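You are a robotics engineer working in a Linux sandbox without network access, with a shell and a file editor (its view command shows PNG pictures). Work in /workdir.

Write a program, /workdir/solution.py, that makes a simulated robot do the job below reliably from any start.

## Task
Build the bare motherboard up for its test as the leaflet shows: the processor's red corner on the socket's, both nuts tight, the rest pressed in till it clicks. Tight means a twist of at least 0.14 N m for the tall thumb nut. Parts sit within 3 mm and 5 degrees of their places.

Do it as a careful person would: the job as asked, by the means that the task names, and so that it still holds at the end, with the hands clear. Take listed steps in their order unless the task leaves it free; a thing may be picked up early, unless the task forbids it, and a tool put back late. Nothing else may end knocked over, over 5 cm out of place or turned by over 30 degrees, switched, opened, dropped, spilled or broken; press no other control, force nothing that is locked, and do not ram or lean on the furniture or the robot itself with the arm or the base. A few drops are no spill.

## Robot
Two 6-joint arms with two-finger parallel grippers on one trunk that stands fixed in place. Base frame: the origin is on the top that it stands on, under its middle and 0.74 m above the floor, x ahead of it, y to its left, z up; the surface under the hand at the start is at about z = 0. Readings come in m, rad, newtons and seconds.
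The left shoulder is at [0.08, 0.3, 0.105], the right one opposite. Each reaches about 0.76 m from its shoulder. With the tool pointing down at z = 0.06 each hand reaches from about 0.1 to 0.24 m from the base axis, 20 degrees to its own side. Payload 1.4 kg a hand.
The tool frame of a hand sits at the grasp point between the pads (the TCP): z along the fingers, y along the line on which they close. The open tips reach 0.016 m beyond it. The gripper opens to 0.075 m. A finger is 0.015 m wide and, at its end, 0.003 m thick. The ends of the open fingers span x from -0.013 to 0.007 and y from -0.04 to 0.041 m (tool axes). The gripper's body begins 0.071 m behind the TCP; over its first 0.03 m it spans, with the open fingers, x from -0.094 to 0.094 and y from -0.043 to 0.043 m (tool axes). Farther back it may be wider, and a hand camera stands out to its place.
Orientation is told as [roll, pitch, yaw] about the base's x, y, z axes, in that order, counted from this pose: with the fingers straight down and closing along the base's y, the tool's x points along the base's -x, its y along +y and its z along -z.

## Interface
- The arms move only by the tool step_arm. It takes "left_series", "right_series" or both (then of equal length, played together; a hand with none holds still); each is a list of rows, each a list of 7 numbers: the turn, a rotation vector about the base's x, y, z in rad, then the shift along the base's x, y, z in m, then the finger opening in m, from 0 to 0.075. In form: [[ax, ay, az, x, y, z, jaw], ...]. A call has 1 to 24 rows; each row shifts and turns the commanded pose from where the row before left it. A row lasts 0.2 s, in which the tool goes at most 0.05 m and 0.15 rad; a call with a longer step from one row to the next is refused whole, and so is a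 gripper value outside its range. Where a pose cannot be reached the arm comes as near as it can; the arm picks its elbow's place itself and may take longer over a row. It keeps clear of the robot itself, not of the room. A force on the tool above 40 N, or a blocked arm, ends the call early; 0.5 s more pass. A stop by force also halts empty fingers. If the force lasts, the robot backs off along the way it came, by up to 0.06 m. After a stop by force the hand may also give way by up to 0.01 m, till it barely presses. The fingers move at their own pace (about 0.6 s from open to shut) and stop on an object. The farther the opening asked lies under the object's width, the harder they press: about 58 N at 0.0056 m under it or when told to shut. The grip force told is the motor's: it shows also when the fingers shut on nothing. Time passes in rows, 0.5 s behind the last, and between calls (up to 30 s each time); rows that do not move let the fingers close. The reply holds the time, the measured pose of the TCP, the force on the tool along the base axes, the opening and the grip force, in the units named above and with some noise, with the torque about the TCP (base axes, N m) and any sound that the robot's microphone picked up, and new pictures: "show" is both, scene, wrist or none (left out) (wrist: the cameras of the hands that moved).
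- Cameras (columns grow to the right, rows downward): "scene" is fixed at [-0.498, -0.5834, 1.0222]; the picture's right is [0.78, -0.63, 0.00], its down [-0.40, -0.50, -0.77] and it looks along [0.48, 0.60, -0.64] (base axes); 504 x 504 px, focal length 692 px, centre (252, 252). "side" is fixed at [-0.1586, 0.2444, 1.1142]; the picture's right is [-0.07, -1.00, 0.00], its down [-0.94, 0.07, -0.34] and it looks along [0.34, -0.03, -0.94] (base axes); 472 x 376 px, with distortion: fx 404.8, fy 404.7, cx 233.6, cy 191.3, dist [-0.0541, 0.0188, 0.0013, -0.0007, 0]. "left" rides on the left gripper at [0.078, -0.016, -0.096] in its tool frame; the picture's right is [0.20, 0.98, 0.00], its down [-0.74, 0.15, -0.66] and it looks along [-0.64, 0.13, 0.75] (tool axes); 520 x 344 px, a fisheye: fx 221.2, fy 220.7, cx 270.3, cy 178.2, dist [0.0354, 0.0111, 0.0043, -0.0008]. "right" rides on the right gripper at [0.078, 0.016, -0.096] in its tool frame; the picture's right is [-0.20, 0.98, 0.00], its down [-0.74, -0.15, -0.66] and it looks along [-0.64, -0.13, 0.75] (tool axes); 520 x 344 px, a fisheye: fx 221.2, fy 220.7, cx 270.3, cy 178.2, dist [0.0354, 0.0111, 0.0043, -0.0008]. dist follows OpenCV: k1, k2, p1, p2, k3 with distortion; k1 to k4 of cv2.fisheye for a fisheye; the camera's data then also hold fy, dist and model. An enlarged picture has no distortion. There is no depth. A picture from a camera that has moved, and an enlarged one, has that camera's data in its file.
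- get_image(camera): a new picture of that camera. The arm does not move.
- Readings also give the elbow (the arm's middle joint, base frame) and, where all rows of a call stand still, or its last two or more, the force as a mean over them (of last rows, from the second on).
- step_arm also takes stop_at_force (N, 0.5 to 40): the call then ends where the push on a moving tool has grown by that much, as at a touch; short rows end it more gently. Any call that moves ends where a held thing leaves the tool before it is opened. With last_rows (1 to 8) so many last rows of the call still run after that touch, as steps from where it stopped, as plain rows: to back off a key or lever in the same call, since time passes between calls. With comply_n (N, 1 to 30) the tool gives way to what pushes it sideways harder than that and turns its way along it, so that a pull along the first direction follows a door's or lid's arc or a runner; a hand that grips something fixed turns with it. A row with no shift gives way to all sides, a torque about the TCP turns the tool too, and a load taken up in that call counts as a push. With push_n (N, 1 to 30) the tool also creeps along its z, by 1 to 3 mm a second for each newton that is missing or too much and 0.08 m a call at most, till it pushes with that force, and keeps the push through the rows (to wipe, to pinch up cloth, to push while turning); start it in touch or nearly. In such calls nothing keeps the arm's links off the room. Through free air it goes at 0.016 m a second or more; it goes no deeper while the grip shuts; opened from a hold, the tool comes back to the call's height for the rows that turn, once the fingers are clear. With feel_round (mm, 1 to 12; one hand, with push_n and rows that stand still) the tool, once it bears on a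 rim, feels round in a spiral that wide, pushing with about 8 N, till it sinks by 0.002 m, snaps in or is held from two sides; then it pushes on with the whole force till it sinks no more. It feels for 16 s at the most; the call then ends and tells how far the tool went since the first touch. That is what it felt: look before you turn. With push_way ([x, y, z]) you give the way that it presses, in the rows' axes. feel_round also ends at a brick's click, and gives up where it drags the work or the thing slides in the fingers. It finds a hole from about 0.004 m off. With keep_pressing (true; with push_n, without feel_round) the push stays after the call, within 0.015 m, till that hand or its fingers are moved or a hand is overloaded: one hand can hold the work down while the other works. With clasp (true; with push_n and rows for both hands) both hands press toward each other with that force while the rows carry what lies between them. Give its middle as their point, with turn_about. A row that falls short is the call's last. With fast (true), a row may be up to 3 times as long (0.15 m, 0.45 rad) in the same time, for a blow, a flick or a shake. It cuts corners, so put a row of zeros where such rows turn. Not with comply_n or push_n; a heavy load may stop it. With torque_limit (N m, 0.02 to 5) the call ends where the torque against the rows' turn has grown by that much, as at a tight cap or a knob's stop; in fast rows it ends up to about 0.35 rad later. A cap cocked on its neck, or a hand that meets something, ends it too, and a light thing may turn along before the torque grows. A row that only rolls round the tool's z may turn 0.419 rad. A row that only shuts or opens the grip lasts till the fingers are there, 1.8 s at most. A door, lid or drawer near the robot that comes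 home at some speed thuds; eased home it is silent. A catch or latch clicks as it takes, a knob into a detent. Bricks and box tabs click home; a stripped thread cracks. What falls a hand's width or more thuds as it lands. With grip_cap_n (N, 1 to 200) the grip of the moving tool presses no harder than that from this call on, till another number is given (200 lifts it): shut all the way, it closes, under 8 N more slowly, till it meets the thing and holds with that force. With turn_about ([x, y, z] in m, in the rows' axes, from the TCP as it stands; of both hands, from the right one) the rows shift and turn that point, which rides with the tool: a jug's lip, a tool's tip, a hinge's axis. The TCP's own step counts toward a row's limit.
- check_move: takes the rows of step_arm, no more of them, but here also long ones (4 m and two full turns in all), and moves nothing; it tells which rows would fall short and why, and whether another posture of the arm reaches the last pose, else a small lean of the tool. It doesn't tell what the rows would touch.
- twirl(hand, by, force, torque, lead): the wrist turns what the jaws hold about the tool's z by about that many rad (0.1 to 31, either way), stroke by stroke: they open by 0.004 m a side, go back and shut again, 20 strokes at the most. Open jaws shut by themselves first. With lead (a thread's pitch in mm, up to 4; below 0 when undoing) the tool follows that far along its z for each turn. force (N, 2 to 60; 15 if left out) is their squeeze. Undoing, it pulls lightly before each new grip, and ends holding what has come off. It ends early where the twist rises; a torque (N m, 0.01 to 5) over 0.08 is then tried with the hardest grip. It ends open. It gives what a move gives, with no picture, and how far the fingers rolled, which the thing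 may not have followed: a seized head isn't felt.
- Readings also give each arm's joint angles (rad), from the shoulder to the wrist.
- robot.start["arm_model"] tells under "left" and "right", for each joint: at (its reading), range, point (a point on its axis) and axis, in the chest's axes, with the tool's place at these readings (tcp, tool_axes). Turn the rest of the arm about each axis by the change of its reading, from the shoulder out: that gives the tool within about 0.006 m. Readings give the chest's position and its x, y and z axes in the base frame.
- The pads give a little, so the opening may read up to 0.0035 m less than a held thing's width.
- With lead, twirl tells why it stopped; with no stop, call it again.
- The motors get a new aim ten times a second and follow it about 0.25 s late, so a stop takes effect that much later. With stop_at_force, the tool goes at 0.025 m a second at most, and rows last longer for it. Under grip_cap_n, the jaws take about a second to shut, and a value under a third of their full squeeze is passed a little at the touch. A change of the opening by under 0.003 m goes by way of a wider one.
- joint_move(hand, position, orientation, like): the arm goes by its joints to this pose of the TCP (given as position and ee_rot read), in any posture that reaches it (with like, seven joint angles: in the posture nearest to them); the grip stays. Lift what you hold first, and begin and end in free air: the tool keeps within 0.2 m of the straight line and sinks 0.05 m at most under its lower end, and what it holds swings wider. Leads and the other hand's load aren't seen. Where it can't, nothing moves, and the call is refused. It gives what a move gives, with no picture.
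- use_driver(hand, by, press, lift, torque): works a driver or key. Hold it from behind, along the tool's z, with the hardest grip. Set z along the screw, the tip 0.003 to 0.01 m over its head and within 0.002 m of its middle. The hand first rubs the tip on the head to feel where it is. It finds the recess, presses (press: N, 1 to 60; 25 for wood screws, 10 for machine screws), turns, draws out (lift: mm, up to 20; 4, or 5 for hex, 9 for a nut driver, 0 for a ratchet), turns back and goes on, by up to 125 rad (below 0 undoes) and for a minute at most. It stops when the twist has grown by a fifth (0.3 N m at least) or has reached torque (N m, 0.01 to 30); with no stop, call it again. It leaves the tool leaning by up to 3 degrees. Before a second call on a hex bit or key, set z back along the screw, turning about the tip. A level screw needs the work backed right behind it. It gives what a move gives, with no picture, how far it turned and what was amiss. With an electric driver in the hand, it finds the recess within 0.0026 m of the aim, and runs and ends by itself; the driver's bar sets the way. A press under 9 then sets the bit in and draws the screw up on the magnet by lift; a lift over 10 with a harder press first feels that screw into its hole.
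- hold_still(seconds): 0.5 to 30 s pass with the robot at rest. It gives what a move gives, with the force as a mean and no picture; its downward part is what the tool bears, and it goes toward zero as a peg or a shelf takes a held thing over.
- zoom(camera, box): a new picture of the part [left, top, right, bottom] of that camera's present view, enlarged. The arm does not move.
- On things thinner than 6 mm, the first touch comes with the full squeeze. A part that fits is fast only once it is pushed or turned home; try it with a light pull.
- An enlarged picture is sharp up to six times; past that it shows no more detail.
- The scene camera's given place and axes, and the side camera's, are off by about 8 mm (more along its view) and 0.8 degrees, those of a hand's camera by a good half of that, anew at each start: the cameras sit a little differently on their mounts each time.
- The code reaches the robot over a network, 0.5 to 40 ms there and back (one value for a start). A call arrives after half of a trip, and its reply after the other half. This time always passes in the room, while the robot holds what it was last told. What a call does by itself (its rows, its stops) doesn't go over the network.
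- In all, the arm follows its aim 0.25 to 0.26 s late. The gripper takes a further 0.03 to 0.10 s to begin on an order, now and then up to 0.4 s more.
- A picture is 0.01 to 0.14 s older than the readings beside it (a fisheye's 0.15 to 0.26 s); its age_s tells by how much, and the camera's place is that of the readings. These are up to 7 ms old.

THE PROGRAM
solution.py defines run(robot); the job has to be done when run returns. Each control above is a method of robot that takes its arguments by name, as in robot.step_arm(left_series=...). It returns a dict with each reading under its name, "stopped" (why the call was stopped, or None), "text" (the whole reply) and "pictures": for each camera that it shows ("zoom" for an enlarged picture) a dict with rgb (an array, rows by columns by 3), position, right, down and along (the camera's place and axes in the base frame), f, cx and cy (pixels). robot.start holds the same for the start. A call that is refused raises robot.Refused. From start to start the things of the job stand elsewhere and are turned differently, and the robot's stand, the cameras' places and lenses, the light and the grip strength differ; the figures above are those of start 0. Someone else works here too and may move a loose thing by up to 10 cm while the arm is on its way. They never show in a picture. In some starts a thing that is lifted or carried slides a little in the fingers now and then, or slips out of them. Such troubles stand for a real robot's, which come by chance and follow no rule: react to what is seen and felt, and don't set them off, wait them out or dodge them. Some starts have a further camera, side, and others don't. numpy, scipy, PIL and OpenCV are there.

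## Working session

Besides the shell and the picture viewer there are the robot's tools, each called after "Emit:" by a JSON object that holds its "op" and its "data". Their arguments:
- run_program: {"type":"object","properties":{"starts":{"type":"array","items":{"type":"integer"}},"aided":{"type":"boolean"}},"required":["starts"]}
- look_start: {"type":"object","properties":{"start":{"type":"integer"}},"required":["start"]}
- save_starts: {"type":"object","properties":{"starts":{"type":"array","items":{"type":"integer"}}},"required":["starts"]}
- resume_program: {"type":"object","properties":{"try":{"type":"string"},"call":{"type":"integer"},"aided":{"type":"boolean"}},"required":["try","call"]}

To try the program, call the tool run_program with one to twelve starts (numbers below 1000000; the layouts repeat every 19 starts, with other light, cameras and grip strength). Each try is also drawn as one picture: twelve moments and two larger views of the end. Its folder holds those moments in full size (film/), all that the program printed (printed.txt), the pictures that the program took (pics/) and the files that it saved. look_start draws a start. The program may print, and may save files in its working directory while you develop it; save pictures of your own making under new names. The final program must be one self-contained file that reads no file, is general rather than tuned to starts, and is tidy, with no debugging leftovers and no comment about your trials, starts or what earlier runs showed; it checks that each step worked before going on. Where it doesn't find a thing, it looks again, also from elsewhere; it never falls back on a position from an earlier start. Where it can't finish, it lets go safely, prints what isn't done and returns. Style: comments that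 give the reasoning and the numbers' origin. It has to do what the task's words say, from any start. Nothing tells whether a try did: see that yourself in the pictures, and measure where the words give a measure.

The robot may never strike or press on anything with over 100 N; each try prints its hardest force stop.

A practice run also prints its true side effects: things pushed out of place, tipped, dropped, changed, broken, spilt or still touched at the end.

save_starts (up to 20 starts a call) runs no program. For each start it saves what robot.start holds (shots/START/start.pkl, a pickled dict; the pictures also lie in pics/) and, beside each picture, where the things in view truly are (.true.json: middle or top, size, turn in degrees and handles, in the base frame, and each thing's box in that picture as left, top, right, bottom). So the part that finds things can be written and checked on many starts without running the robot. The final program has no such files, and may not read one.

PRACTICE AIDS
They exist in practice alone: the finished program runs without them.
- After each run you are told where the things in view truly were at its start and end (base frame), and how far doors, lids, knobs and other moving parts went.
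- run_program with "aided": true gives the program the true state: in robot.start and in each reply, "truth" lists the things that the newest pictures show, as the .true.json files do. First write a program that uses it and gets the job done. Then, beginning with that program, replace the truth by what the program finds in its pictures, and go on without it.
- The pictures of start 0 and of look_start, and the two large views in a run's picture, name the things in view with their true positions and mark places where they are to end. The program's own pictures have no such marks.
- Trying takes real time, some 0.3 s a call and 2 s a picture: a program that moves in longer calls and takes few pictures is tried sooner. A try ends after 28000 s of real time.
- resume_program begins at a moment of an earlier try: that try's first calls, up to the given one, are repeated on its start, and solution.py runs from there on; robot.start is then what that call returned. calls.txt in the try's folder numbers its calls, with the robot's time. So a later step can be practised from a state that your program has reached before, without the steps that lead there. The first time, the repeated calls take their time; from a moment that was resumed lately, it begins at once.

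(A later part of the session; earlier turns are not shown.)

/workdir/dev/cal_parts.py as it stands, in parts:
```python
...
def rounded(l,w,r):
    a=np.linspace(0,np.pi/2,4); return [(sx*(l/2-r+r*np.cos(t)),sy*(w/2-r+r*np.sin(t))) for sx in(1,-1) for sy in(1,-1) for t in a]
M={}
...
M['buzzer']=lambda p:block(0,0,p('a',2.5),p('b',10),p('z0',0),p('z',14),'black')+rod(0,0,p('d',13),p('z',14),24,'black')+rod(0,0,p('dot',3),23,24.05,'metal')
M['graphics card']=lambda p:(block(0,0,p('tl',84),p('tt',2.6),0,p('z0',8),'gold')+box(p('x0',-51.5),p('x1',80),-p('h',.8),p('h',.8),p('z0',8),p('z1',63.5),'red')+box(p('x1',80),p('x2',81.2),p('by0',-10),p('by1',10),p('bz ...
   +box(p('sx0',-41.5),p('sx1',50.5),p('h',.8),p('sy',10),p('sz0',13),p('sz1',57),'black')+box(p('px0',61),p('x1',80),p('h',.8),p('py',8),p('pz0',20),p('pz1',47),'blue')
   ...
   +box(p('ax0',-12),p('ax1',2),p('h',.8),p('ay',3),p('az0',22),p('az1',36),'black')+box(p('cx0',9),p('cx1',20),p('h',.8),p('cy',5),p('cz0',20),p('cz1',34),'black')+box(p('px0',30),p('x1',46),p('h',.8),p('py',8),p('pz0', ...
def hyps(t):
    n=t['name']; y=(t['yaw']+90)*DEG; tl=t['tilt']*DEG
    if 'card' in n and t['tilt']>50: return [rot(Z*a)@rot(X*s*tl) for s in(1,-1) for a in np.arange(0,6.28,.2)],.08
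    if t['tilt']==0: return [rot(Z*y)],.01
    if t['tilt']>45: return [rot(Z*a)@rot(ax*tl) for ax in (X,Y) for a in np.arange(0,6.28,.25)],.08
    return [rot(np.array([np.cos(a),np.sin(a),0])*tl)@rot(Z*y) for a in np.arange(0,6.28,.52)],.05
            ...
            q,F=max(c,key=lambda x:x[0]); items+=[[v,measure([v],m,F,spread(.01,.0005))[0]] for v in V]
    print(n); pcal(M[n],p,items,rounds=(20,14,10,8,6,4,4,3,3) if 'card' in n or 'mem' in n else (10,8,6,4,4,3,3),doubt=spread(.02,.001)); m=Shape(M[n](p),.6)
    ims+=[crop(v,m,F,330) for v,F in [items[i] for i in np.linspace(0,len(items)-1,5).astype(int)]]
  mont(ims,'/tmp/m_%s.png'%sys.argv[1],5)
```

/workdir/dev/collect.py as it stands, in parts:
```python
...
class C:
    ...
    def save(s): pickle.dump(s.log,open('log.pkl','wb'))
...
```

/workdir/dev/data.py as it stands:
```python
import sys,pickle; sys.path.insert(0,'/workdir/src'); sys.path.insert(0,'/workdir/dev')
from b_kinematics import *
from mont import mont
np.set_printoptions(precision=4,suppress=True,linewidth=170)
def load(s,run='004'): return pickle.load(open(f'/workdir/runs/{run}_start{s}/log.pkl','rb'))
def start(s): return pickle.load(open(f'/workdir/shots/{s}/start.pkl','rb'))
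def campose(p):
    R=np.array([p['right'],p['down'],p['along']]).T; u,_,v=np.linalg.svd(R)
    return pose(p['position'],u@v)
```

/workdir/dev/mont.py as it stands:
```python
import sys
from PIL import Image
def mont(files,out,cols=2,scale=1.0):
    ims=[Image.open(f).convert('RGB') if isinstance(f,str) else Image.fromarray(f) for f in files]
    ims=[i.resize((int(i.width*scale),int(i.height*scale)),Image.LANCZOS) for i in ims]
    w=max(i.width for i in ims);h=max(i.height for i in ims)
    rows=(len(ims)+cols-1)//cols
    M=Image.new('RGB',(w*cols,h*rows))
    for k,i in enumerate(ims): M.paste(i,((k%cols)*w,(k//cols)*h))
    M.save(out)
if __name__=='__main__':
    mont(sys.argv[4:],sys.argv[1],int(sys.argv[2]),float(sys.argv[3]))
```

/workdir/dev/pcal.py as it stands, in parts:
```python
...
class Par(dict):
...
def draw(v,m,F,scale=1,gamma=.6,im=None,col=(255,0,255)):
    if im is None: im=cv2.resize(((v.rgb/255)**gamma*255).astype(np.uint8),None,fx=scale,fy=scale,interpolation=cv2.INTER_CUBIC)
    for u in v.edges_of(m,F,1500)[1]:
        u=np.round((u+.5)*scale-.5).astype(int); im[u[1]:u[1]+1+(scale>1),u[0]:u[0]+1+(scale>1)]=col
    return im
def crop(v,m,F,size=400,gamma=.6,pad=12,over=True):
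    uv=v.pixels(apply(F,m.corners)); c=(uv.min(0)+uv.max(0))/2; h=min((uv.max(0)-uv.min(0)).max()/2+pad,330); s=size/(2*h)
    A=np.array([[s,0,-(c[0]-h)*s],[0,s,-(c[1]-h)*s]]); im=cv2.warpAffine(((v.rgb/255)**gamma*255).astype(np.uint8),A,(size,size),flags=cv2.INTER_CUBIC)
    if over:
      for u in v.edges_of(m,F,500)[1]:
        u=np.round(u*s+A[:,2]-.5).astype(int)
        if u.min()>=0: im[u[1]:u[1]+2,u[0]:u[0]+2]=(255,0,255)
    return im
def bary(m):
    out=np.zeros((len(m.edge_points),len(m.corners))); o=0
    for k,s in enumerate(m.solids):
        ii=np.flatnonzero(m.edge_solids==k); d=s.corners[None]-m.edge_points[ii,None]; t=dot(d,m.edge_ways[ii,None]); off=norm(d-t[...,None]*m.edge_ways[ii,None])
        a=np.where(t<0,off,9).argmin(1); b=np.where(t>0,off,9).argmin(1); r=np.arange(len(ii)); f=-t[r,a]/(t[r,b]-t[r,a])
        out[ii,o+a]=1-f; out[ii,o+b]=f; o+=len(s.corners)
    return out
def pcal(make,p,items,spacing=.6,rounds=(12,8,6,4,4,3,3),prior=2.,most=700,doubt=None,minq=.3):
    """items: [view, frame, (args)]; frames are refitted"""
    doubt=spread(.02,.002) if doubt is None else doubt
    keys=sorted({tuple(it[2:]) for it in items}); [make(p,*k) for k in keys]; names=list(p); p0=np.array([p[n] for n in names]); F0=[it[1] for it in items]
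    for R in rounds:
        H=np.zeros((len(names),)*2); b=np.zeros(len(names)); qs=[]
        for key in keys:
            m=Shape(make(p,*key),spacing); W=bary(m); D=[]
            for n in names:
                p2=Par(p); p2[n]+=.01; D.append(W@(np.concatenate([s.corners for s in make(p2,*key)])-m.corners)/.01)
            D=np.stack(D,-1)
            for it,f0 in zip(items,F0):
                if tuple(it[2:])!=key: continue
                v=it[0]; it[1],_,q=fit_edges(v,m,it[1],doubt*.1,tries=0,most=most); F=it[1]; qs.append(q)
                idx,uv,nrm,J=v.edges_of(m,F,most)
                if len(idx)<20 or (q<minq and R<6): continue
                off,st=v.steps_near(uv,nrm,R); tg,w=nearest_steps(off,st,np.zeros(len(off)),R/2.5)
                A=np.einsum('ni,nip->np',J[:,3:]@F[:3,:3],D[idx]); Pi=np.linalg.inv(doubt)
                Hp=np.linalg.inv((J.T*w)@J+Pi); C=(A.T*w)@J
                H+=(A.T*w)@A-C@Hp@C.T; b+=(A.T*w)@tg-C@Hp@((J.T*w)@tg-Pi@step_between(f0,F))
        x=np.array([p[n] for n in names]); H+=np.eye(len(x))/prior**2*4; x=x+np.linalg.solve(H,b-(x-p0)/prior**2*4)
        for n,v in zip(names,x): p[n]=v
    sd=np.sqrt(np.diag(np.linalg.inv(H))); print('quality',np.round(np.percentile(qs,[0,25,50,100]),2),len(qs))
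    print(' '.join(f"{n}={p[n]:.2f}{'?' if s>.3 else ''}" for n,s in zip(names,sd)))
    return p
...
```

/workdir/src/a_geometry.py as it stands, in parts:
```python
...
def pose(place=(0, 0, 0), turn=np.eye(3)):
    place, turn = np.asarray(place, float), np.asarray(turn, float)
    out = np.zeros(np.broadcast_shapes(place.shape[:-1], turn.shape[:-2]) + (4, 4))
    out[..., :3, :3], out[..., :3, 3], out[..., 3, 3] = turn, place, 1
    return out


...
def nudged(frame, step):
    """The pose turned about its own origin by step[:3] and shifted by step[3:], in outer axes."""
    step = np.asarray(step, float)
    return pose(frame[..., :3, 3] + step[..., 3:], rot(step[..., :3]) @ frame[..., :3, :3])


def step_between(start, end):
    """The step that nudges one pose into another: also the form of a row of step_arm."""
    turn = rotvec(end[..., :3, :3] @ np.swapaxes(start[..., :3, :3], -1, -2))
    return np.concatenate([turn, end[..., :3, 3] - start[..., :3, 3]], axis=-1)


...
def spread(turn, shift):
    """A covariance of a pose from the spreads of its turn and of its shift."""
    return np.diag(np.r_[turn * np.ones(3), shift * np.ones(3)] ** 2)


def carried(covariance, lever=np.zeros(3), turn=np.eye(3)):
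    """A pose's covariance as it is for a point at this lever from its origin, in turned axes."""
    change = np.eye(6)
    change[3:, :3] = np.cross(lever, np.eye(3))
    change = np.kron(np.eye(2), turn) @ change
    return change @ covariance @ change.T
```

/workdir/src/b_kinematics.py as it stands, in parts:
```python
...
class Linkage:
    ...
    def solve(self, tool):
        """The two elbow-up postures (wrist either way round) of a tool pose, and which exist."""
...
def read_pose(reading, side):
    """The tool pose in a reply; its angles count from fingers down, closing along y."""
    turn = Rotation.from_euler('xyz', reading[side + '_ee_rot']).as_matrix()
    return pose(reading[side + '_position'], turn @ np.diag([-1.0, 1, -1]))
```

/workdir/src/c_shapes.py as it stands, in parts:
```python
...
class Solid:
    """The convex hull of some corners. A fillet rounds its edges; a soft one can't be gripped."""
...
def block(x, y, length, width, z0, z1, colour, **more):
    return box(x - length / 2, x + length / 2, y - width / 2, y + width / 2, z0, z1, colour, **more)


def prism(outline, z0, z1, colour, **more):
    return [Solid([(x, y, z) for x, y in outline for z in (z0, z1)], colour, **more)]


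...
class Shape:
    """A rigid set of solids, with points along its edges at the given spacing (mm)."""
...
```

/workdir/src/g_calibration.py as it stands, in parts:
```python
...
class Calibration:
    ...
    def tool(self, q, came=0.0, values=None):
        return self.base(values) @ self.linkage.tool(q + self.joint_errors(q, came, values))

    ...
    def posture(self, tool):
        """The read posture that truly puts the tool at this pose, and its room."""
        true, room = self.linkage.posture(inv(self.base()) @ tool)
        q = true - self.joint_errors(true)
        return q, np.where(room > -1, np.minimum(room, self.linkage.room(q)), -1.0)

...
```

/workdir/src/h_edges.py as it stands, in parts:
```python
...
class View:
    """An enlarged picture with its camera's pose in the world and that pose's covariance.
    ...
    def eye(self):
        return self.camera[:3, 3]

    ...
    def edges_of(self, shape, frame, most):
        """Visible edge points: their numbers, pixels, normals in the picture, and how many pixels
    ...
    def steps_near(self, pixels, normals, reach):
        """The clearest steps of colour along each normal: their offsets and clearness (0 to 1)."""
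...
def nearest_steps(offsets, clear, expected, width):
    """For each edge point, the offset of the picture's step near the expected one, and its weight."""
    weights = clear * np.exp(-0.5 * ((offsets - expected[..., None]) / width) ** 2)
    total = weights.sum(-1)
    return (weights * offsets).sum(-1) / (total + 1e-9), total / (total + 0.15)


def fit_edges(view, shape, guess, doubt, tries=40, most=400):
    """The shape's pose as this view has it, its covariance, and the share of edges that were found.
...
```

View /tmp/m_proc.png

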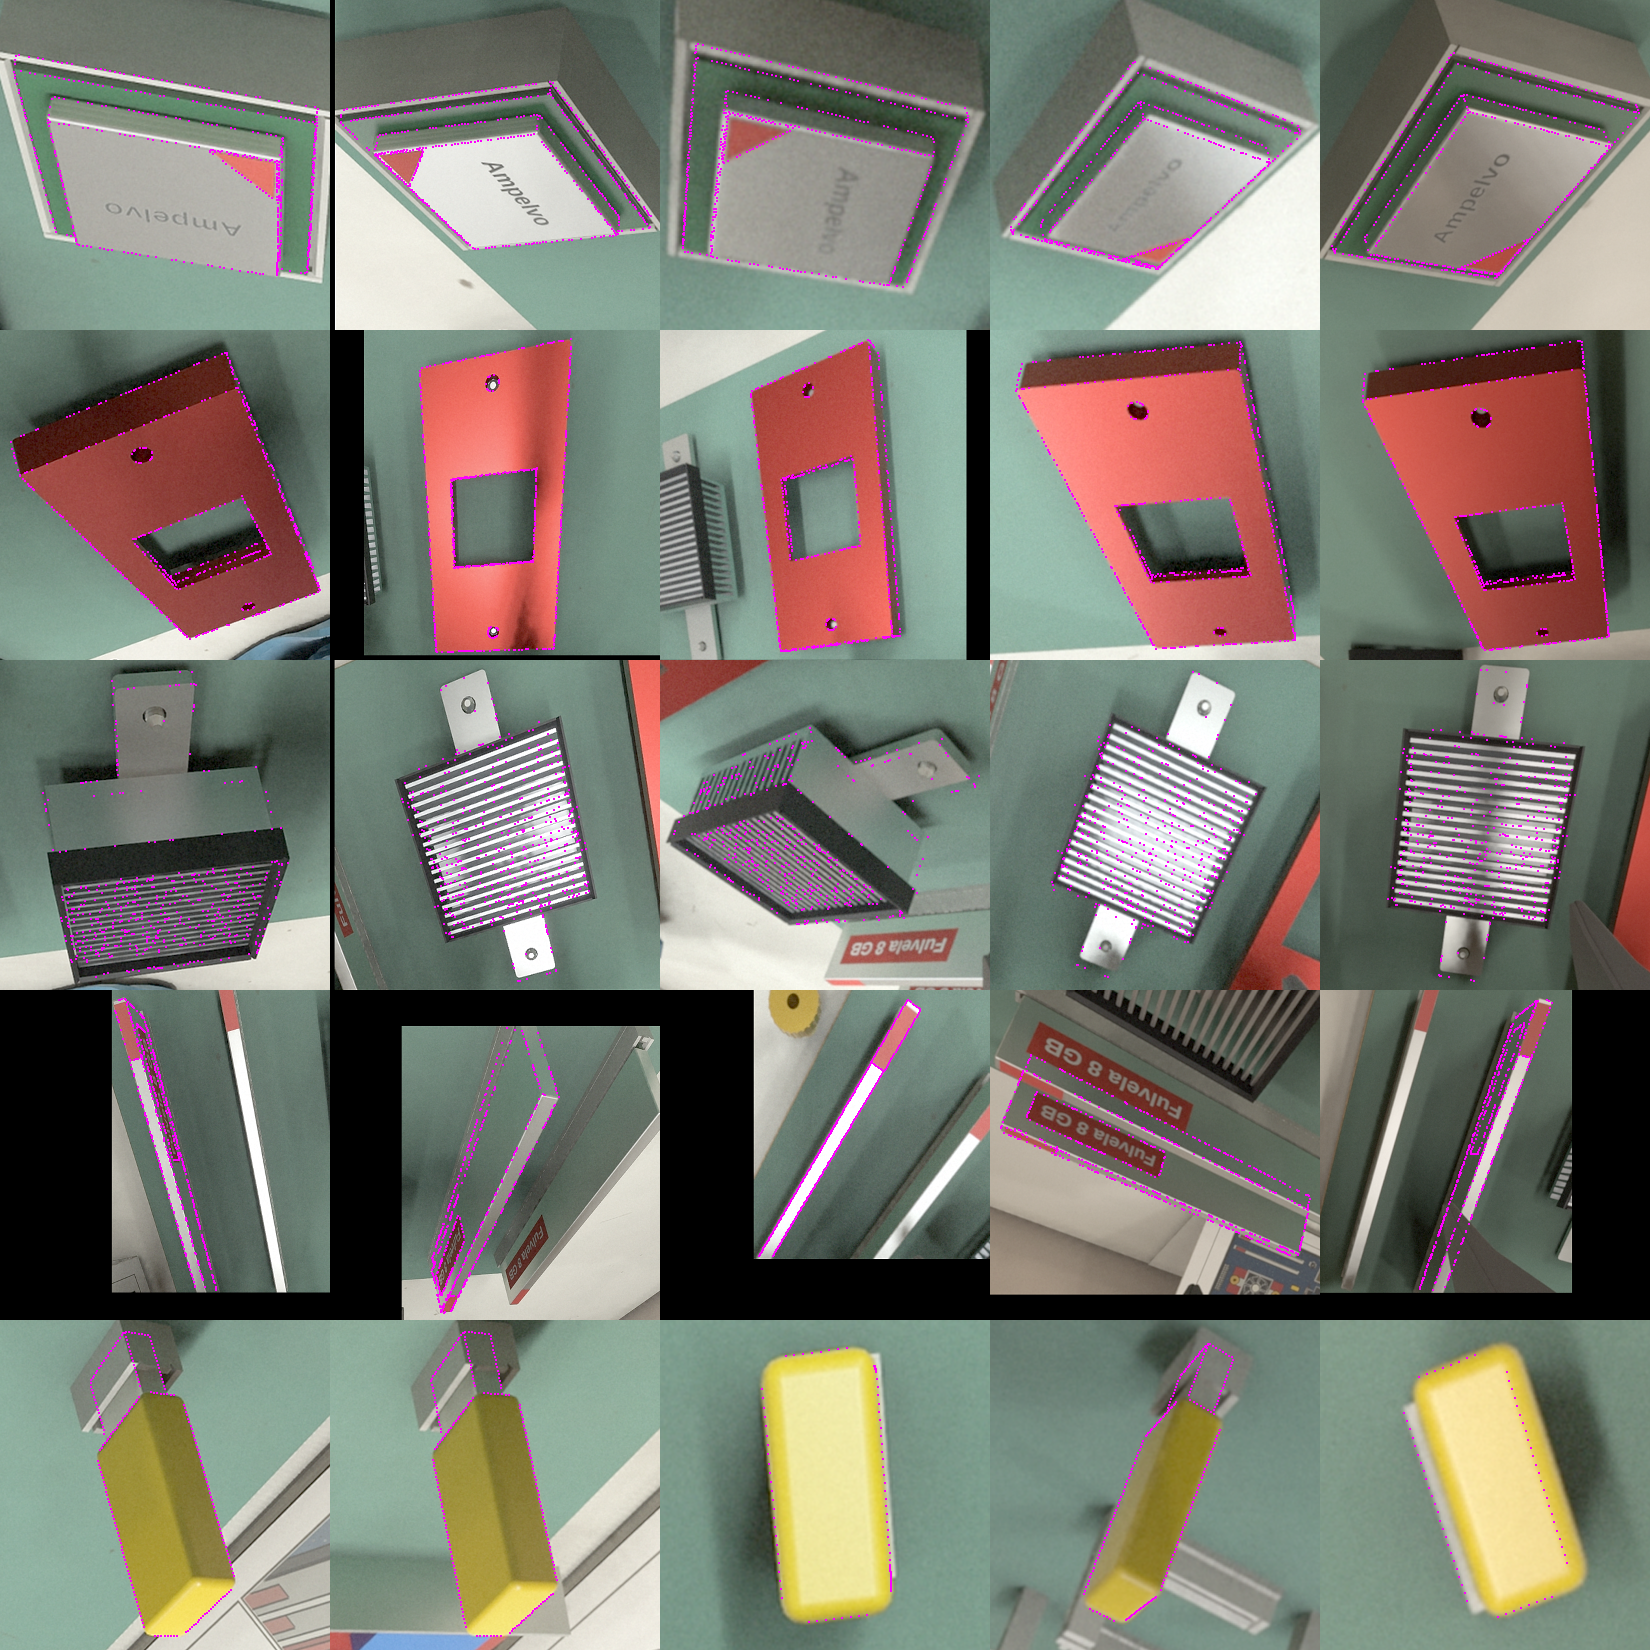

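View /tmp/m_nut.png

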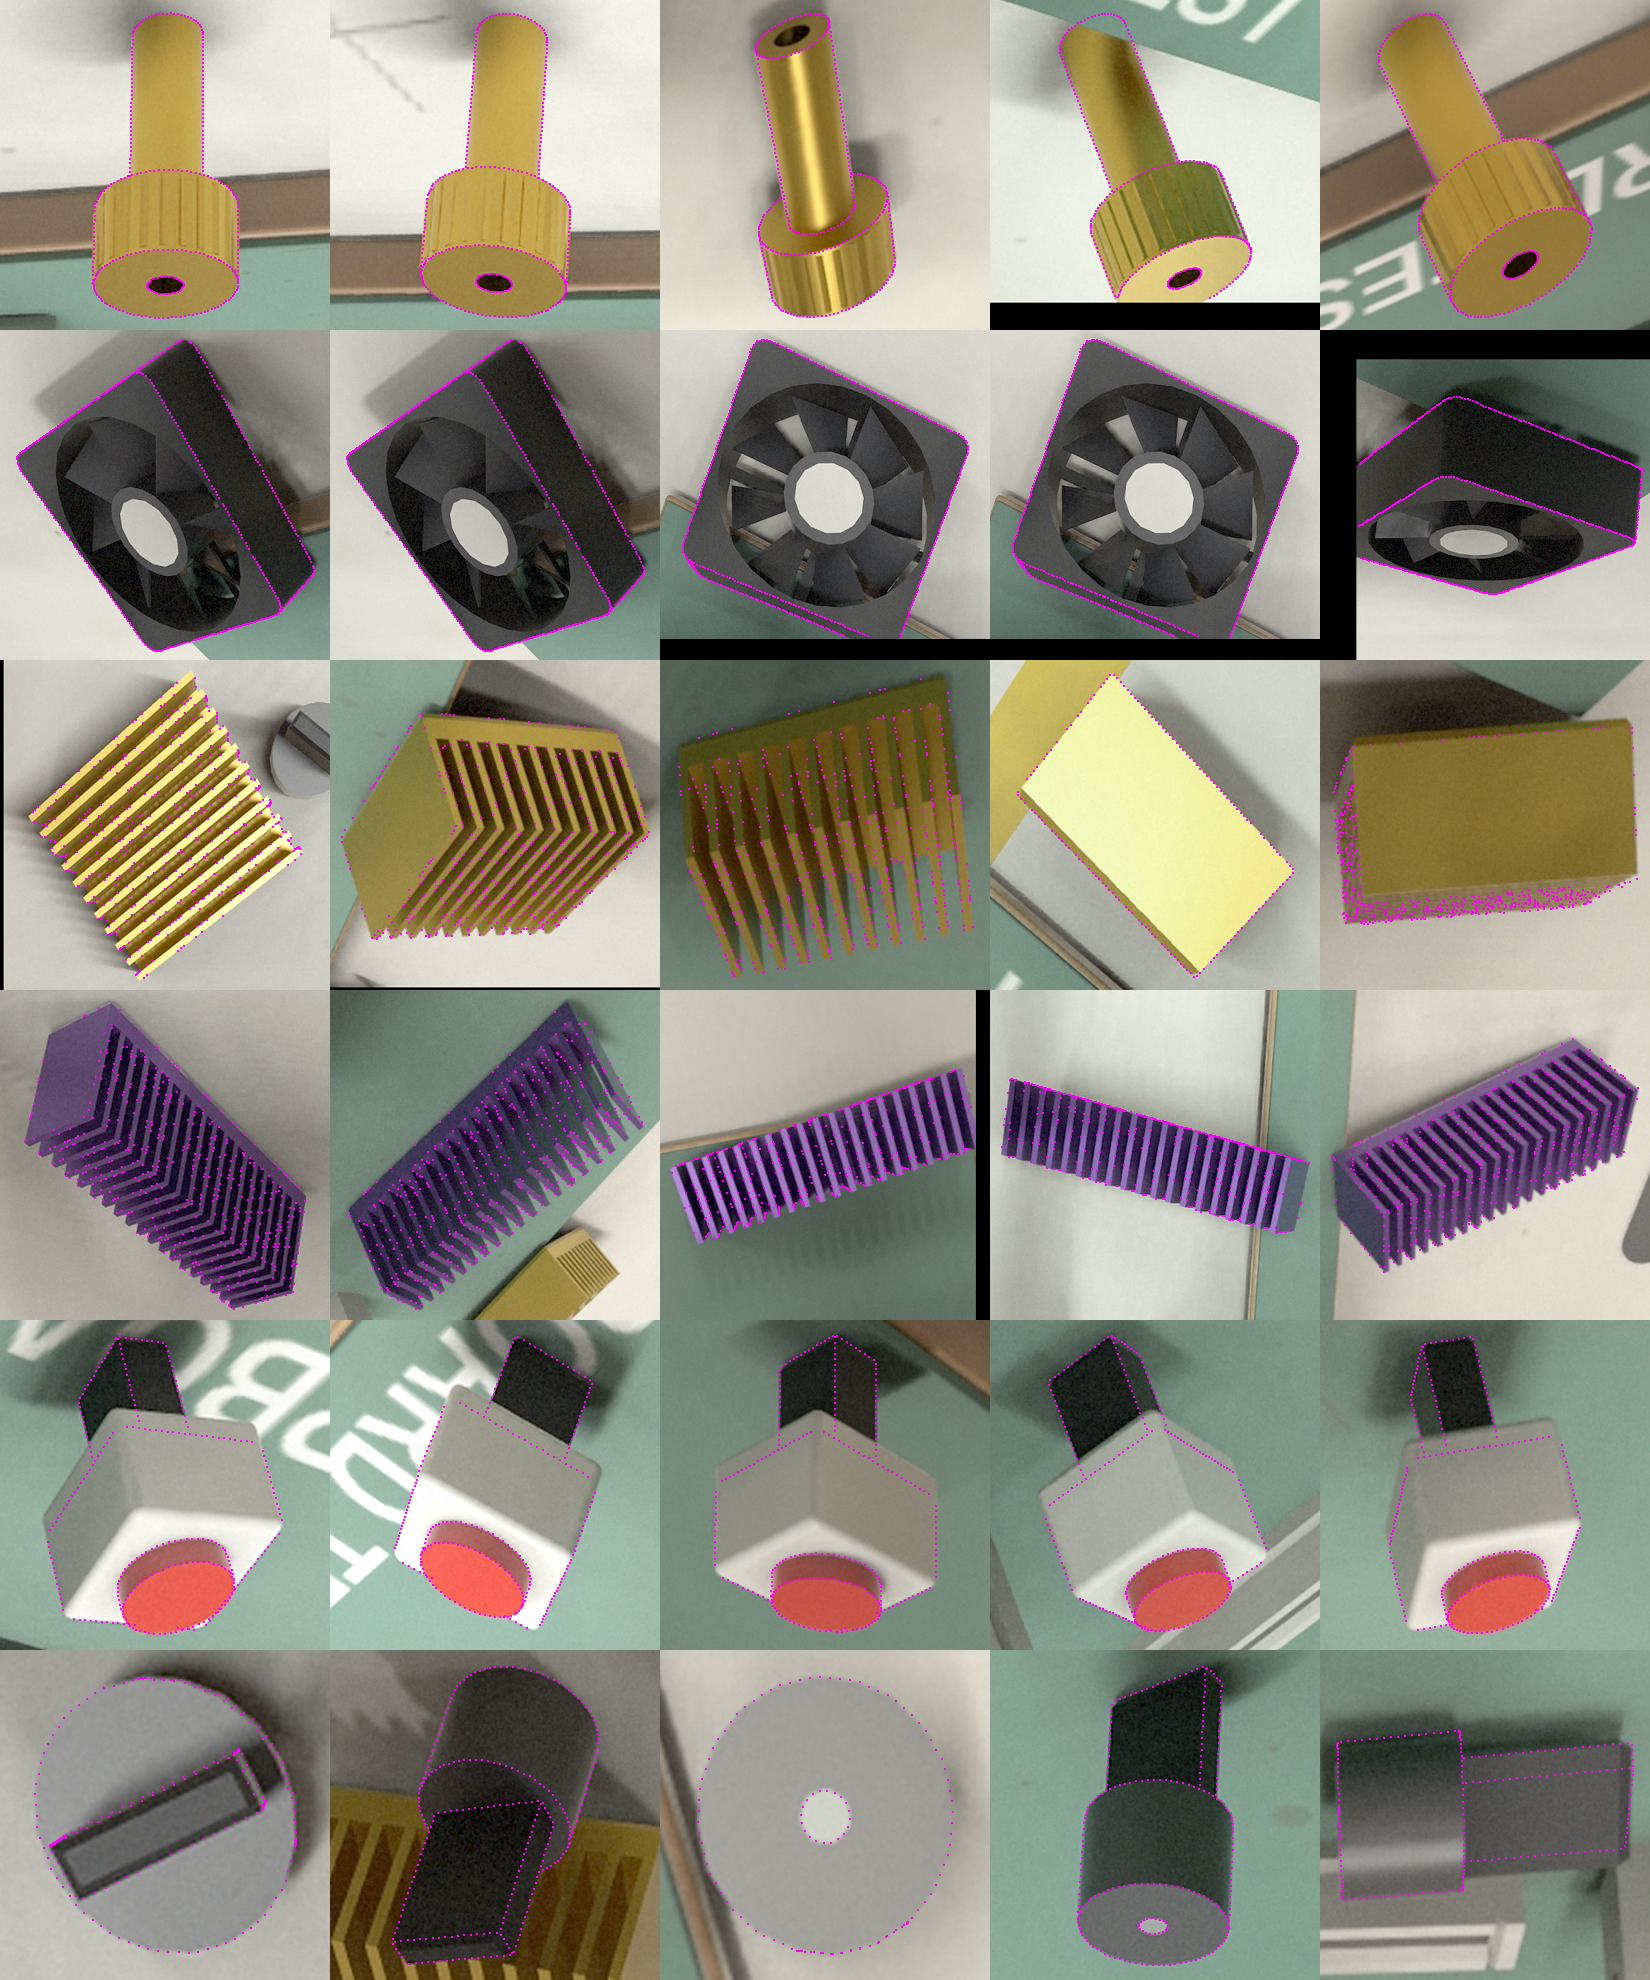

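View /tmp/m_card.png

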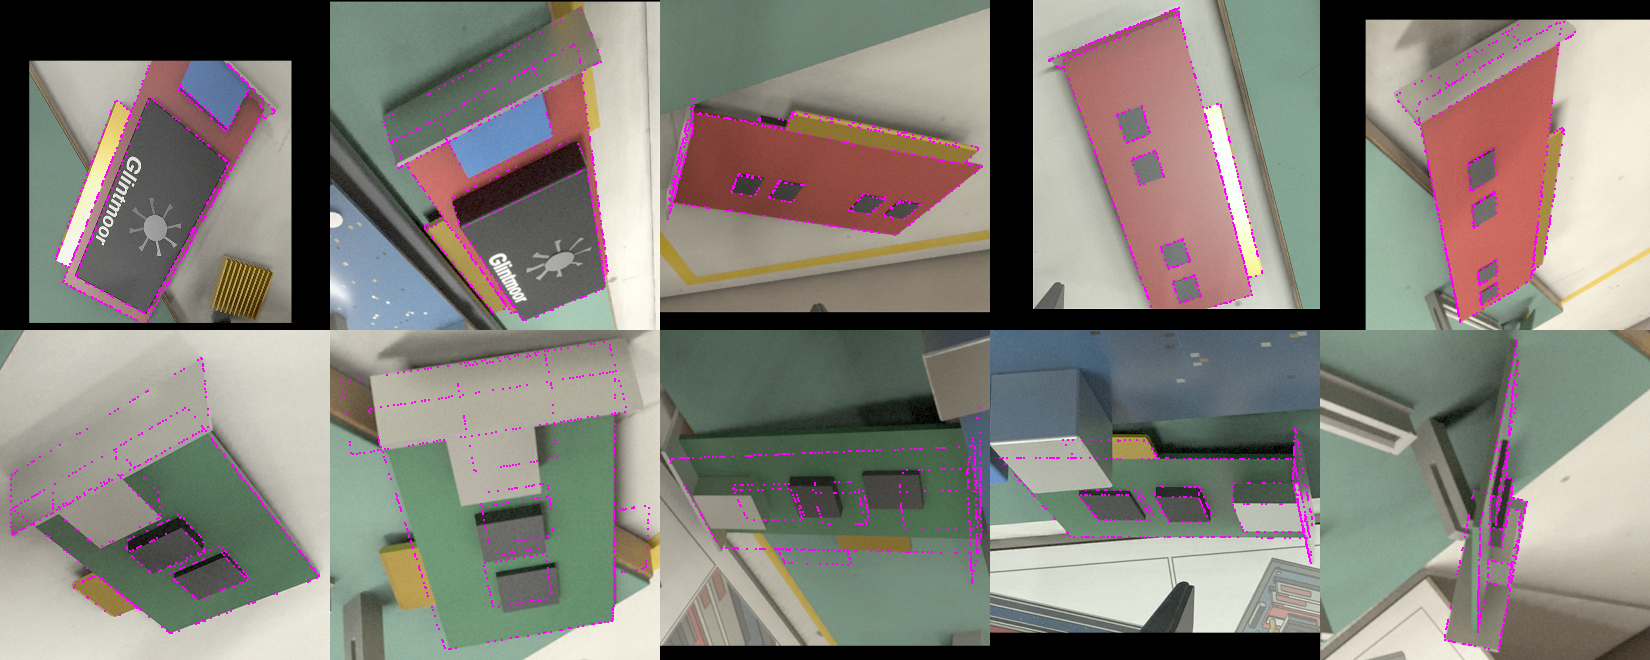

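```bash
cd /workdir/dev; python3 - <<'E'
s=open('cal_parts.py').read()
i=s.index("M['graphics card']"); j=s.index("def hyps")
s=s[:i]+'''M['graphics card']=lambda p:(block(0,0,p('tl',84),3,0,p('z0',8),'gold')+box(p('x0',-52),p('x1',80),-.8,.8,p('z0',8),p('z1',64),'red')+box(p('x1',80),p('x1',80)+1,p('by0',-8),p('by1',8),p('bz0',8),p('bz1',68),'metal')
   +box(p('sx0',-42),p('sx1',50),.8,p('sy',12),p('sz0',14),p('sz1',59.5),'black')+box(p('px0',62),p('x1',80),.8,p('py',7),p('pz0',24),p('pz1',52),'blue')
   +sum((block(p('c%d'%k,x),-1.3,p('cw',12),1,p('cz0',36),p('cz1',48),'black') for k,x in enumerate((-38,-18,26,46))),[]))
M['network card']=lambda p:(block(0,0,p('tl',21),3,0,p('z0',8),'gold')+box(p('x0',-30),p('x1',46),-.8,.8,p('z0',8),p('z1',52),'green')+box(p('x1',46),p('x1',46)+1,p('by0',-8),p('by1',8),p('bz0',8),p('bz1',56),'metal')
   +box(p('ax0',-16),p('ax1',0),.8,p('ay',2.6),p('az0',24),p('az1',38),'black')+box(p('cx0',6),p('cx1',18),.8,p('cy',4.4),p('cz0',22),p('cz1',36),'black')+box(p('px0',28),p('x1',46),.8,p('py',7.4),p('pz0',20),p('pz1',36),'metal'))
M['start button plug']=lambda p:block(0,0,p('a',5),p('b',8),p('z0',0),p('z',12),'black')+block(0,0,p('c',15),p('c',15),p('z',12),p('z2',23),'white',fillet=1)+rod(0,0,p('d',10),p('z2',23),26,'red')
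M['clip-on fan']=lambda p:prism(rounded(p('w',50),p('w',50),p('r',3)),p('z0',0),15,'black')+rod(0,0,p('hub',13),14,15.1,'white')+rod(0,0,p('ring',46),14,15.05,'black')
M['heat sink cooler']=lambda p:block(0,0,30,30,0,p('e0',4),'metal')+block(0,0,p('ew',16),p('el',104),p('e0',4),p('e1',7),'metal')+block(0,0,p('bx',50),p('by',50),p('e1',7),p('f1',28),'metal')+rim(0,0,p('r',53.6),p('r',53.6),1.4,p('r0',24),32,'black')+rod(0,44,p('hd',5),6,p('e1',7)+.05,'black')+rod(0,-44,p('hd',5),6,p('e1',7)+.05,'black')
'''+s[j:]
s=s.replace("rounds=(20,14,10,8,6,4,4,3,3) if 'card' in n or 'mem' in n else (10,8,6,4,4,3,3)","rounds=(6,5,4,4,3,3,3,3)").replace("crop(v,m,F,330)","crop(v,m,F,280)")
open('cal_parts.py','w').write(s)
E
export OMP_NUM_THREADS=1; python3 cal_parts.py fan cooler button > /tmp/a.txt & python3 cal_parts.py card; wait; cat /tmp/a.txt; python3 -c "
from mont import mont; import numpy as np; from PIL import Image
Image.fromarray(np.concatenate([np.array(Image.open(f)) for f in ('/tmp/m_card.png','/tmp/m_fan.png')])[:1120]).save('/tmp/m.png')"
```

```text
graphics card
quality [0.66 0.87 0.89 0.96] 15
tl=84.02 z0=7.77 x0=-52.31 x1=80.29 z1=63.48 by0=-8.23 by1=8.02 bz0=7.68 bz1=67.52 sx0=-41.90 sx1=49.88 sy=11.43 sz0=13.70 sz1=59.21 px0=62.02 py=5.98 pz0=23.24 pz1=51.50 c0=-38.18 cw=12.32 cz0=35.17 cz1=47.55 c1=-18.09 c2=26.09 c3=46.13
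network card
quality [0.7  0.78 0.85 0.91] 15
tl=20.93 z0=8.37 x0=-30.04 x1=46.11 z1=51.90 by0=-8.12 by1=8.12 bz0=8.26 bz1=55.97 ax0=-16.12 ax1=0.14 ay=2.45 az0=23.74 az1=37.91 cx0=5.96 cx1=18.05 cy=4.08 cz0=21.83 cz1=35.93 px0=28.01 py=7.10 pz0=19.81 pz1=35.95
heat sink cooler
quality [0.65 0.77 0.78 0.84] 10
e0=3.03 ew=16.16 el=104.05 e1=6.12 bx=50.51 by=49.89 f1=27.84 r=53.37 r0=23.87 hd=4.99
clip-on fan
quality [0.85 0.87 0.89 0.94] 3
w=49.99 r=3.08 z0=-0.03 hub=14.85 ring=47.23
start button plug
quality [0.86 0.93 0.94 0.97] 12
a=5.02 b=8.01 z0=-0.19 z=11.44 c=14.95 z2=23.50 d=9.96
```

View /tmp/m.png

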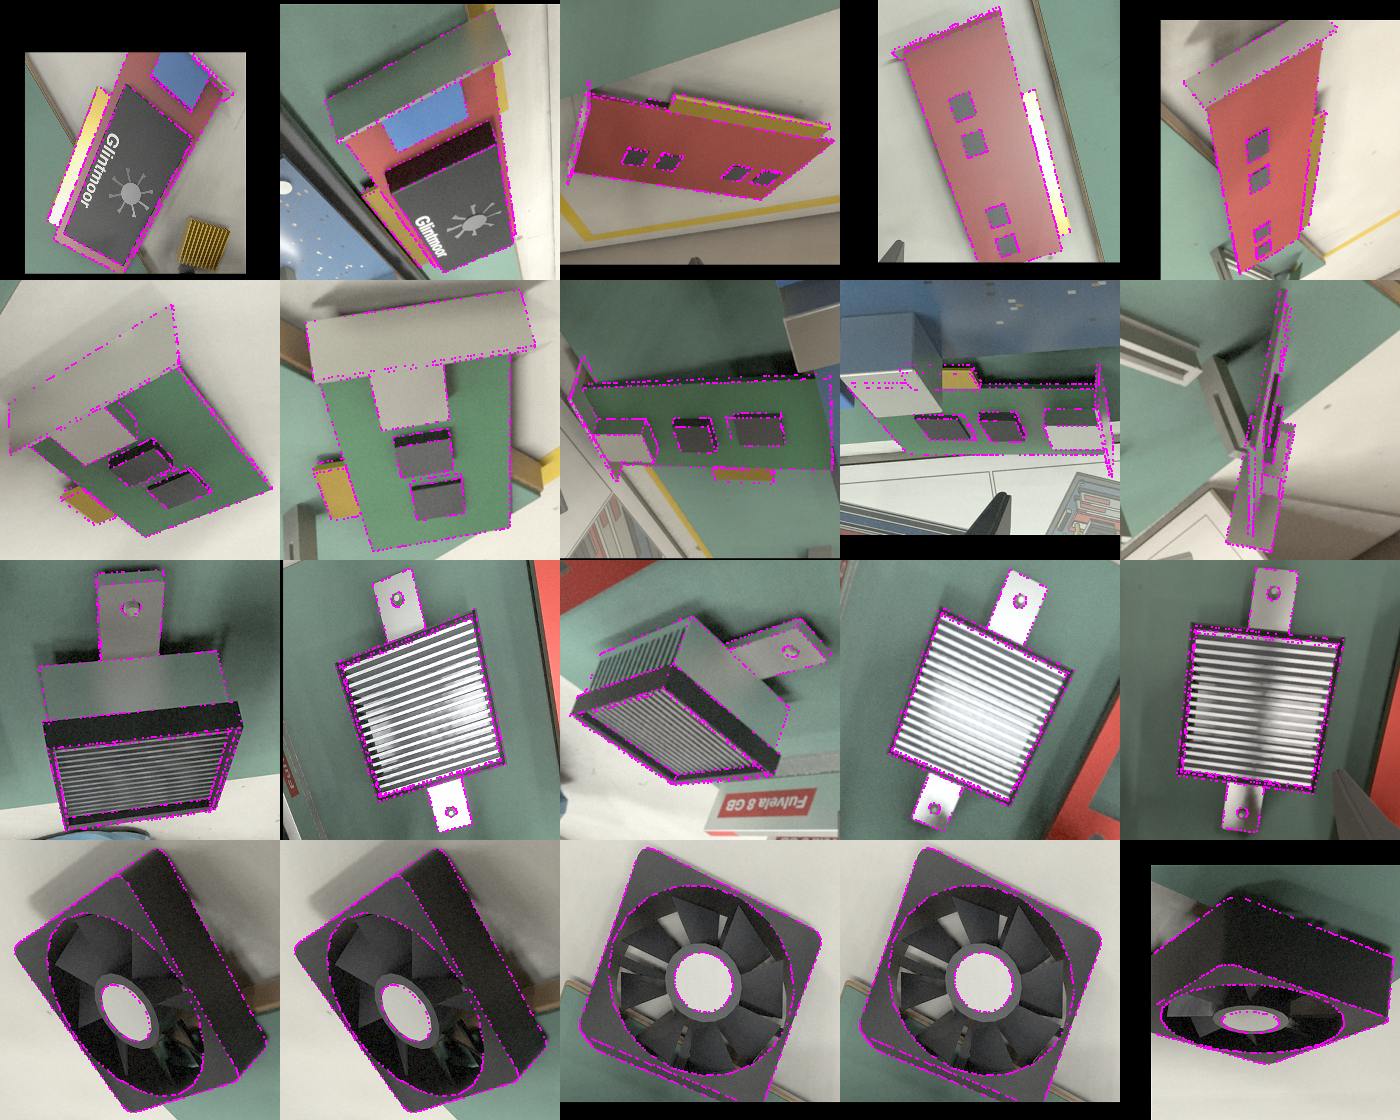

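```bash
cd /workdir/dev; cat > cal_finger.py <<'E'
from pcal import *
def make(p,op):
    h=op/2; S=[]
    sec=[(16,p('b0',-5),6.5,p('i0',0),p('t0',2.2)),(p('z1',-4),p('b1',-19),p('f1',6.5),p('i1',0),p('t1',4.5)),(p('z2',-48),p('b2',-55),p('f2',6.5),p('i2',2.5),p('t2',21))]
    for s in (1,-1):
        for a,b in zip(sec,sec[1:]):
            S.append(Solid([(x,s*(h+y),z) for z,x0,x1,y0,y1 in (a,b) for x in (x0,x1) for y in (y0,y1)],'black',fillet=.7))
    return S
def body(op): return Shape(box(-100,9,-70,70,-85,-46,'black'),50)
G=[]
for s in (7,26):
    d=start(7)
    for side in ('left','right'):
        lg=[e for e in load(s,'005') if e['side']==side]; E=inv(read_pose(lg[0]['reading'],side))@campose(lg[0]['zoom'])
        G.append([np.eye(4),[(View(e['zoom'],E,spread(1e-4,1e-5),[(body(0),np.eye(4))]),round(e['reading'][side+'_opening']*1e3)) for e in lg]])
p=Par(); make(p,0); names=list(p); p0=np.array([p[n] for n in names]); D0=carried(spread(.006,.005),-E[:3,3])
for g in G:
    v,op=g[1][0]; g[0],_,q=fit_edges(v,Shape(make(p,op),.5),np.eye(4),D0,300); print(q,step_between(np.eye(4),g[0])*1e3)
for R in (16,12,8,8,6,6,4,4,3,3,3):
    n=len(names); H=np.zeros((n+6*len(G),)*2); b=np.zeros(len(H)); qs=[]
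    for op in (75,50,30,12,0):
        m=Shape(make(p,op),.5); W=bary(m); D=[]
        for nm in names:
            p2=Par(p); p2[nm]+=.01; D.append(W@(np.concatenate([s.corners for s in make(p2,op)])-m.corners)/.01)
        D=np.stack(D,-1)
        for k,(F,vs) in enumerate(G):
            for v,o in vs:
                if o!=op: continue
                v.blockers=[(body(0),F)]
                idx,uv,nrm,J=v.edges_of(m,F,700); off,st=v.steps_near(uv,nrm,R); tg,w=nearest_steps(off,st,np.zeros(len(off)),R/2.5); qs.append(w.mean())
                A=np.zeros((len(idx),len(H))); A[:,:n]=np.einsum('ni,nip->np',J[:,3:]@F[:3,:3],D[idx]); A[:,n+6*k:n+6*k+6]=J; w=w*.1
                H+=(A.T*w)@A; b+=(A.T*w)@tg
    x=np.array([p[a] for a in names]); sd=np.array([.5 if a[0]=='f' else 4 for a in names]); H[:n,:n]+=np.diag(sd**-2.); b[:n]-=(x-p0)/sd**2
    for k,g in enumerate(G):
        sl=slice(n+6*k,n+6*k+6); Pi=np.linalg.inv(D0); H[sl,sl]+=Pi; b[sl]-=Pi@step_between(np.eye(4),g[0])
    d=np.linalg.solve(H,b)
    for a,v in zip(names,x+d[:n]): p[a]=v
    for k,g in enumerate(G): g[0]=nudged(g[0],d[n+6*k:n+6*k+6])
print({k:round(v,2) for k,v in p.items()},np.percentile(qs,[0,50,100]))
for g in G: print(step_between(np.eye(4),g[0])*1e3)
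mont([draw(G[k][1][i][0],Shape(make(p,G[k][1][i][1]),.3),G[k][0]) for k,i in ((0,0),(0,1),(0,7),(3,0),(3,3),(2,5))],'/tmp/m.png',3)
E
OMP_NUM_THREADS=1 python3 cal_finger.py
```

```text
0.8418087072789953 [ 4.6179  4.9549  0.5974 -6.4073 -1.7618  0.4618]
0.7811364339681884 [ 5.1231  0.9211  1.5633  1.7047 -0.1148  3.3516]
0.7968789731566803 [ 1.898   7.5592 -4.0097  0.8497 -0.9891 -0.9189]
0.7974636047288683 [-1.4513  0.8923  5.4462  6.2001  3.5048  0.4507]
{'b0': np.float64(-6.28), 'i0': np.float64(-0.16), 't0': np.float64(2.84), 'z1': np.float64(-12.18), 'b1': np.float64(-30.13), 'f1': np.float64(7.58), 'i1': np.float64(0.58), 't1': np.float64(7.14), 'z2': np.float64(-43.33), 'b2': np.float64(-51.35), 'f2': np.float64(8.77), 'i2': np.float64(2.6), 't2': np.float64(19.12)} [0.3569 0.8264 0.8617]
[-2.0506 -7.4414 -3.8777 -6.8588 -1.8593 -1.8654]
[12.4323 -4.3501  2.576   1.5096 -0.0986 -0.4869]
[-7.2978 -5.3423 -4.1885  0.5907 -0.9953 -4.3473]
[ 1.5794 -1.8136  0.6742  6.0289  3.3371 -3.2177]
```

View /tmp/m.png

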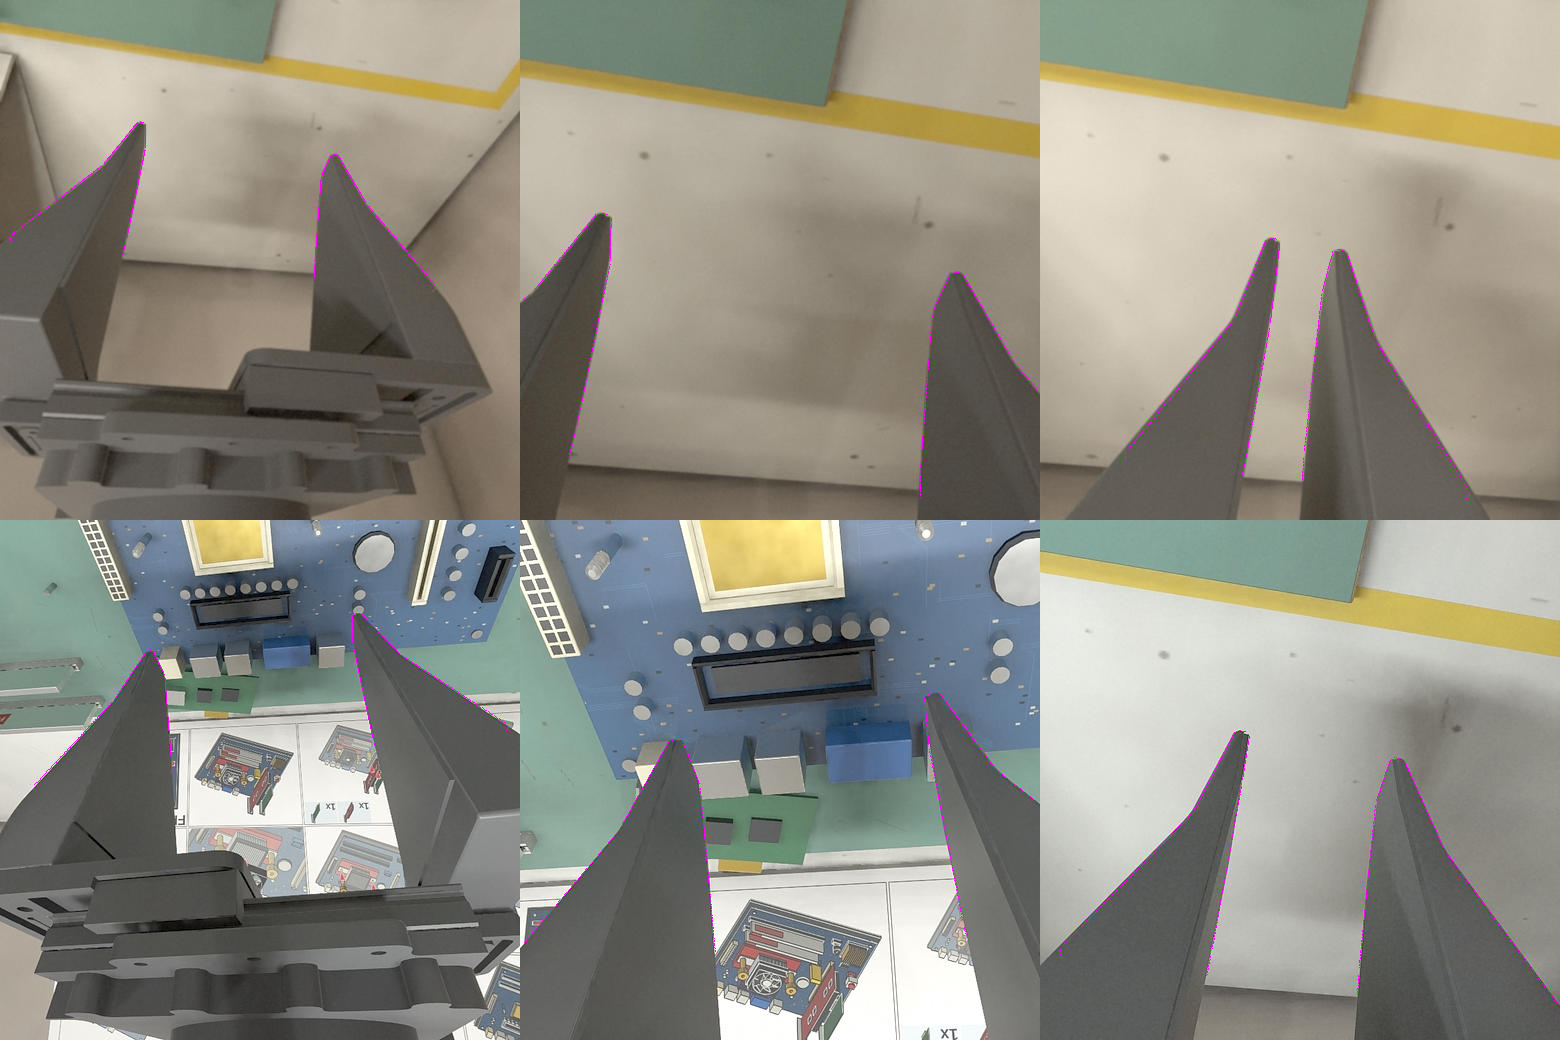

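```bash
cd /workdir; cat > dev/collect3.py <<'E'
from collect import *
def run(robot):
    c=C(robot); rng=np.random.default_rng(c.st); st=c.st; pics=[]
    down=np.diag([-1.,1,-1])
    if st%19==7:
        k='left'; L=c.L[k]; log=[]
        cmd=pose([.4,.3,.12],down)*1; cmd=read_pose(c.r,k)
        def send(qs,tag):
            nonlocal cmd
            T=np.concatenate([[cmd],L.tool(np.array(qs))]); rows=[list(map(float,x))+[.03] for x in step_between(T[:-1],T[1:])]
            c.r=robot.step_arm(left_series=rows); cmd=T[-1]
            log.append(dict(tag=tag,cmd=qs[-1],q=c.q(k),j=c.r['left_joint angles'],f=c.r['left_force'],t=c.r['left_torque'],time=c.r['time_s']))
        q=c.q(k)
        for p,yaw in (([.3,.33,.09],0),([.42,.1,.1],-1.)):
            q1=L.posture(pose(p,rot(Z*yaw)@down))[0]; send(list(q+(q1-q)*np.linspace(0,1,14)[1:,None]),'go'); q=q1; send([q],'still'); send([q]*3,'still')
            for i in range(45):
                q=q1+(q-q1)*.85+rng.normal(size=6)*rng.choice([.003,.008,.015]); send([q],'step')
            for i in range(16):
                q=q+np.array([1,-1,1,-1,1,1])*.002*(1 if i<8 else -1); send([q],'ramp')
            for i in range(8):
                s=rng.choice([-1,1],6); q=q1; send([q+s*.02]*2,'off'); send([q+s*.016*a for a in (-1,.85,-.7,.6,-.5,.4,-.3,0)],'dither')
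        pickle.dump(log,open('log.pkl','wb')); return
    def do(rows,**kw):
        c.r=robot.step_arm(right_series=rows,**kw); pics.append(robot.zoom(camera='right',box=[120,30,400,310])['pictures']['zoom']['rgb'])
    o=.075
    if st==4:
        do([[0,0,0,0,0,.06,o]],fast=True); do([[0,-.25,0,0,0,.07,o]],fast=True)
    if st==23:
        do([[0,0,0,0,0,.01,o]]*4); do([[0,0,.12,0,0,0,o]]*5+[[0,0,-.12,0,0,0,o]]*10+[[0,0,.12,0,0,0,o]]*5,turn_about=[0,-.04,0]); do([[0,-.1,0,0,0,.04,o]]*2)
    if st==42:
        do([[0,0,0,0,0,.01,o]]*4); do([[0,0,0,0,-.009,0,j] for j in (.056,.038,.02,.004,.004)]); do([[0,-.1,0,0,0,.04,.004]]*2)
    if st in (14,15,61):
        do([[0,0,0,0,0,.01,o]]*4); do([[0,-.05,0,0,0,.02,o]]*4)
    if st in (33,80):
        do([[0,-.03,0,.01,0,.005,o]]*4); do([[0,-.05,0,0,0,.025,o]]*4)
    pickle.dump(pics,open('log.pkl','wb'))
E
cat > solution.py <<'E'
import sys; sys.path.insert(0,'/workdir/dev')
from collect3 import run
E
```

```text
(no output)
```

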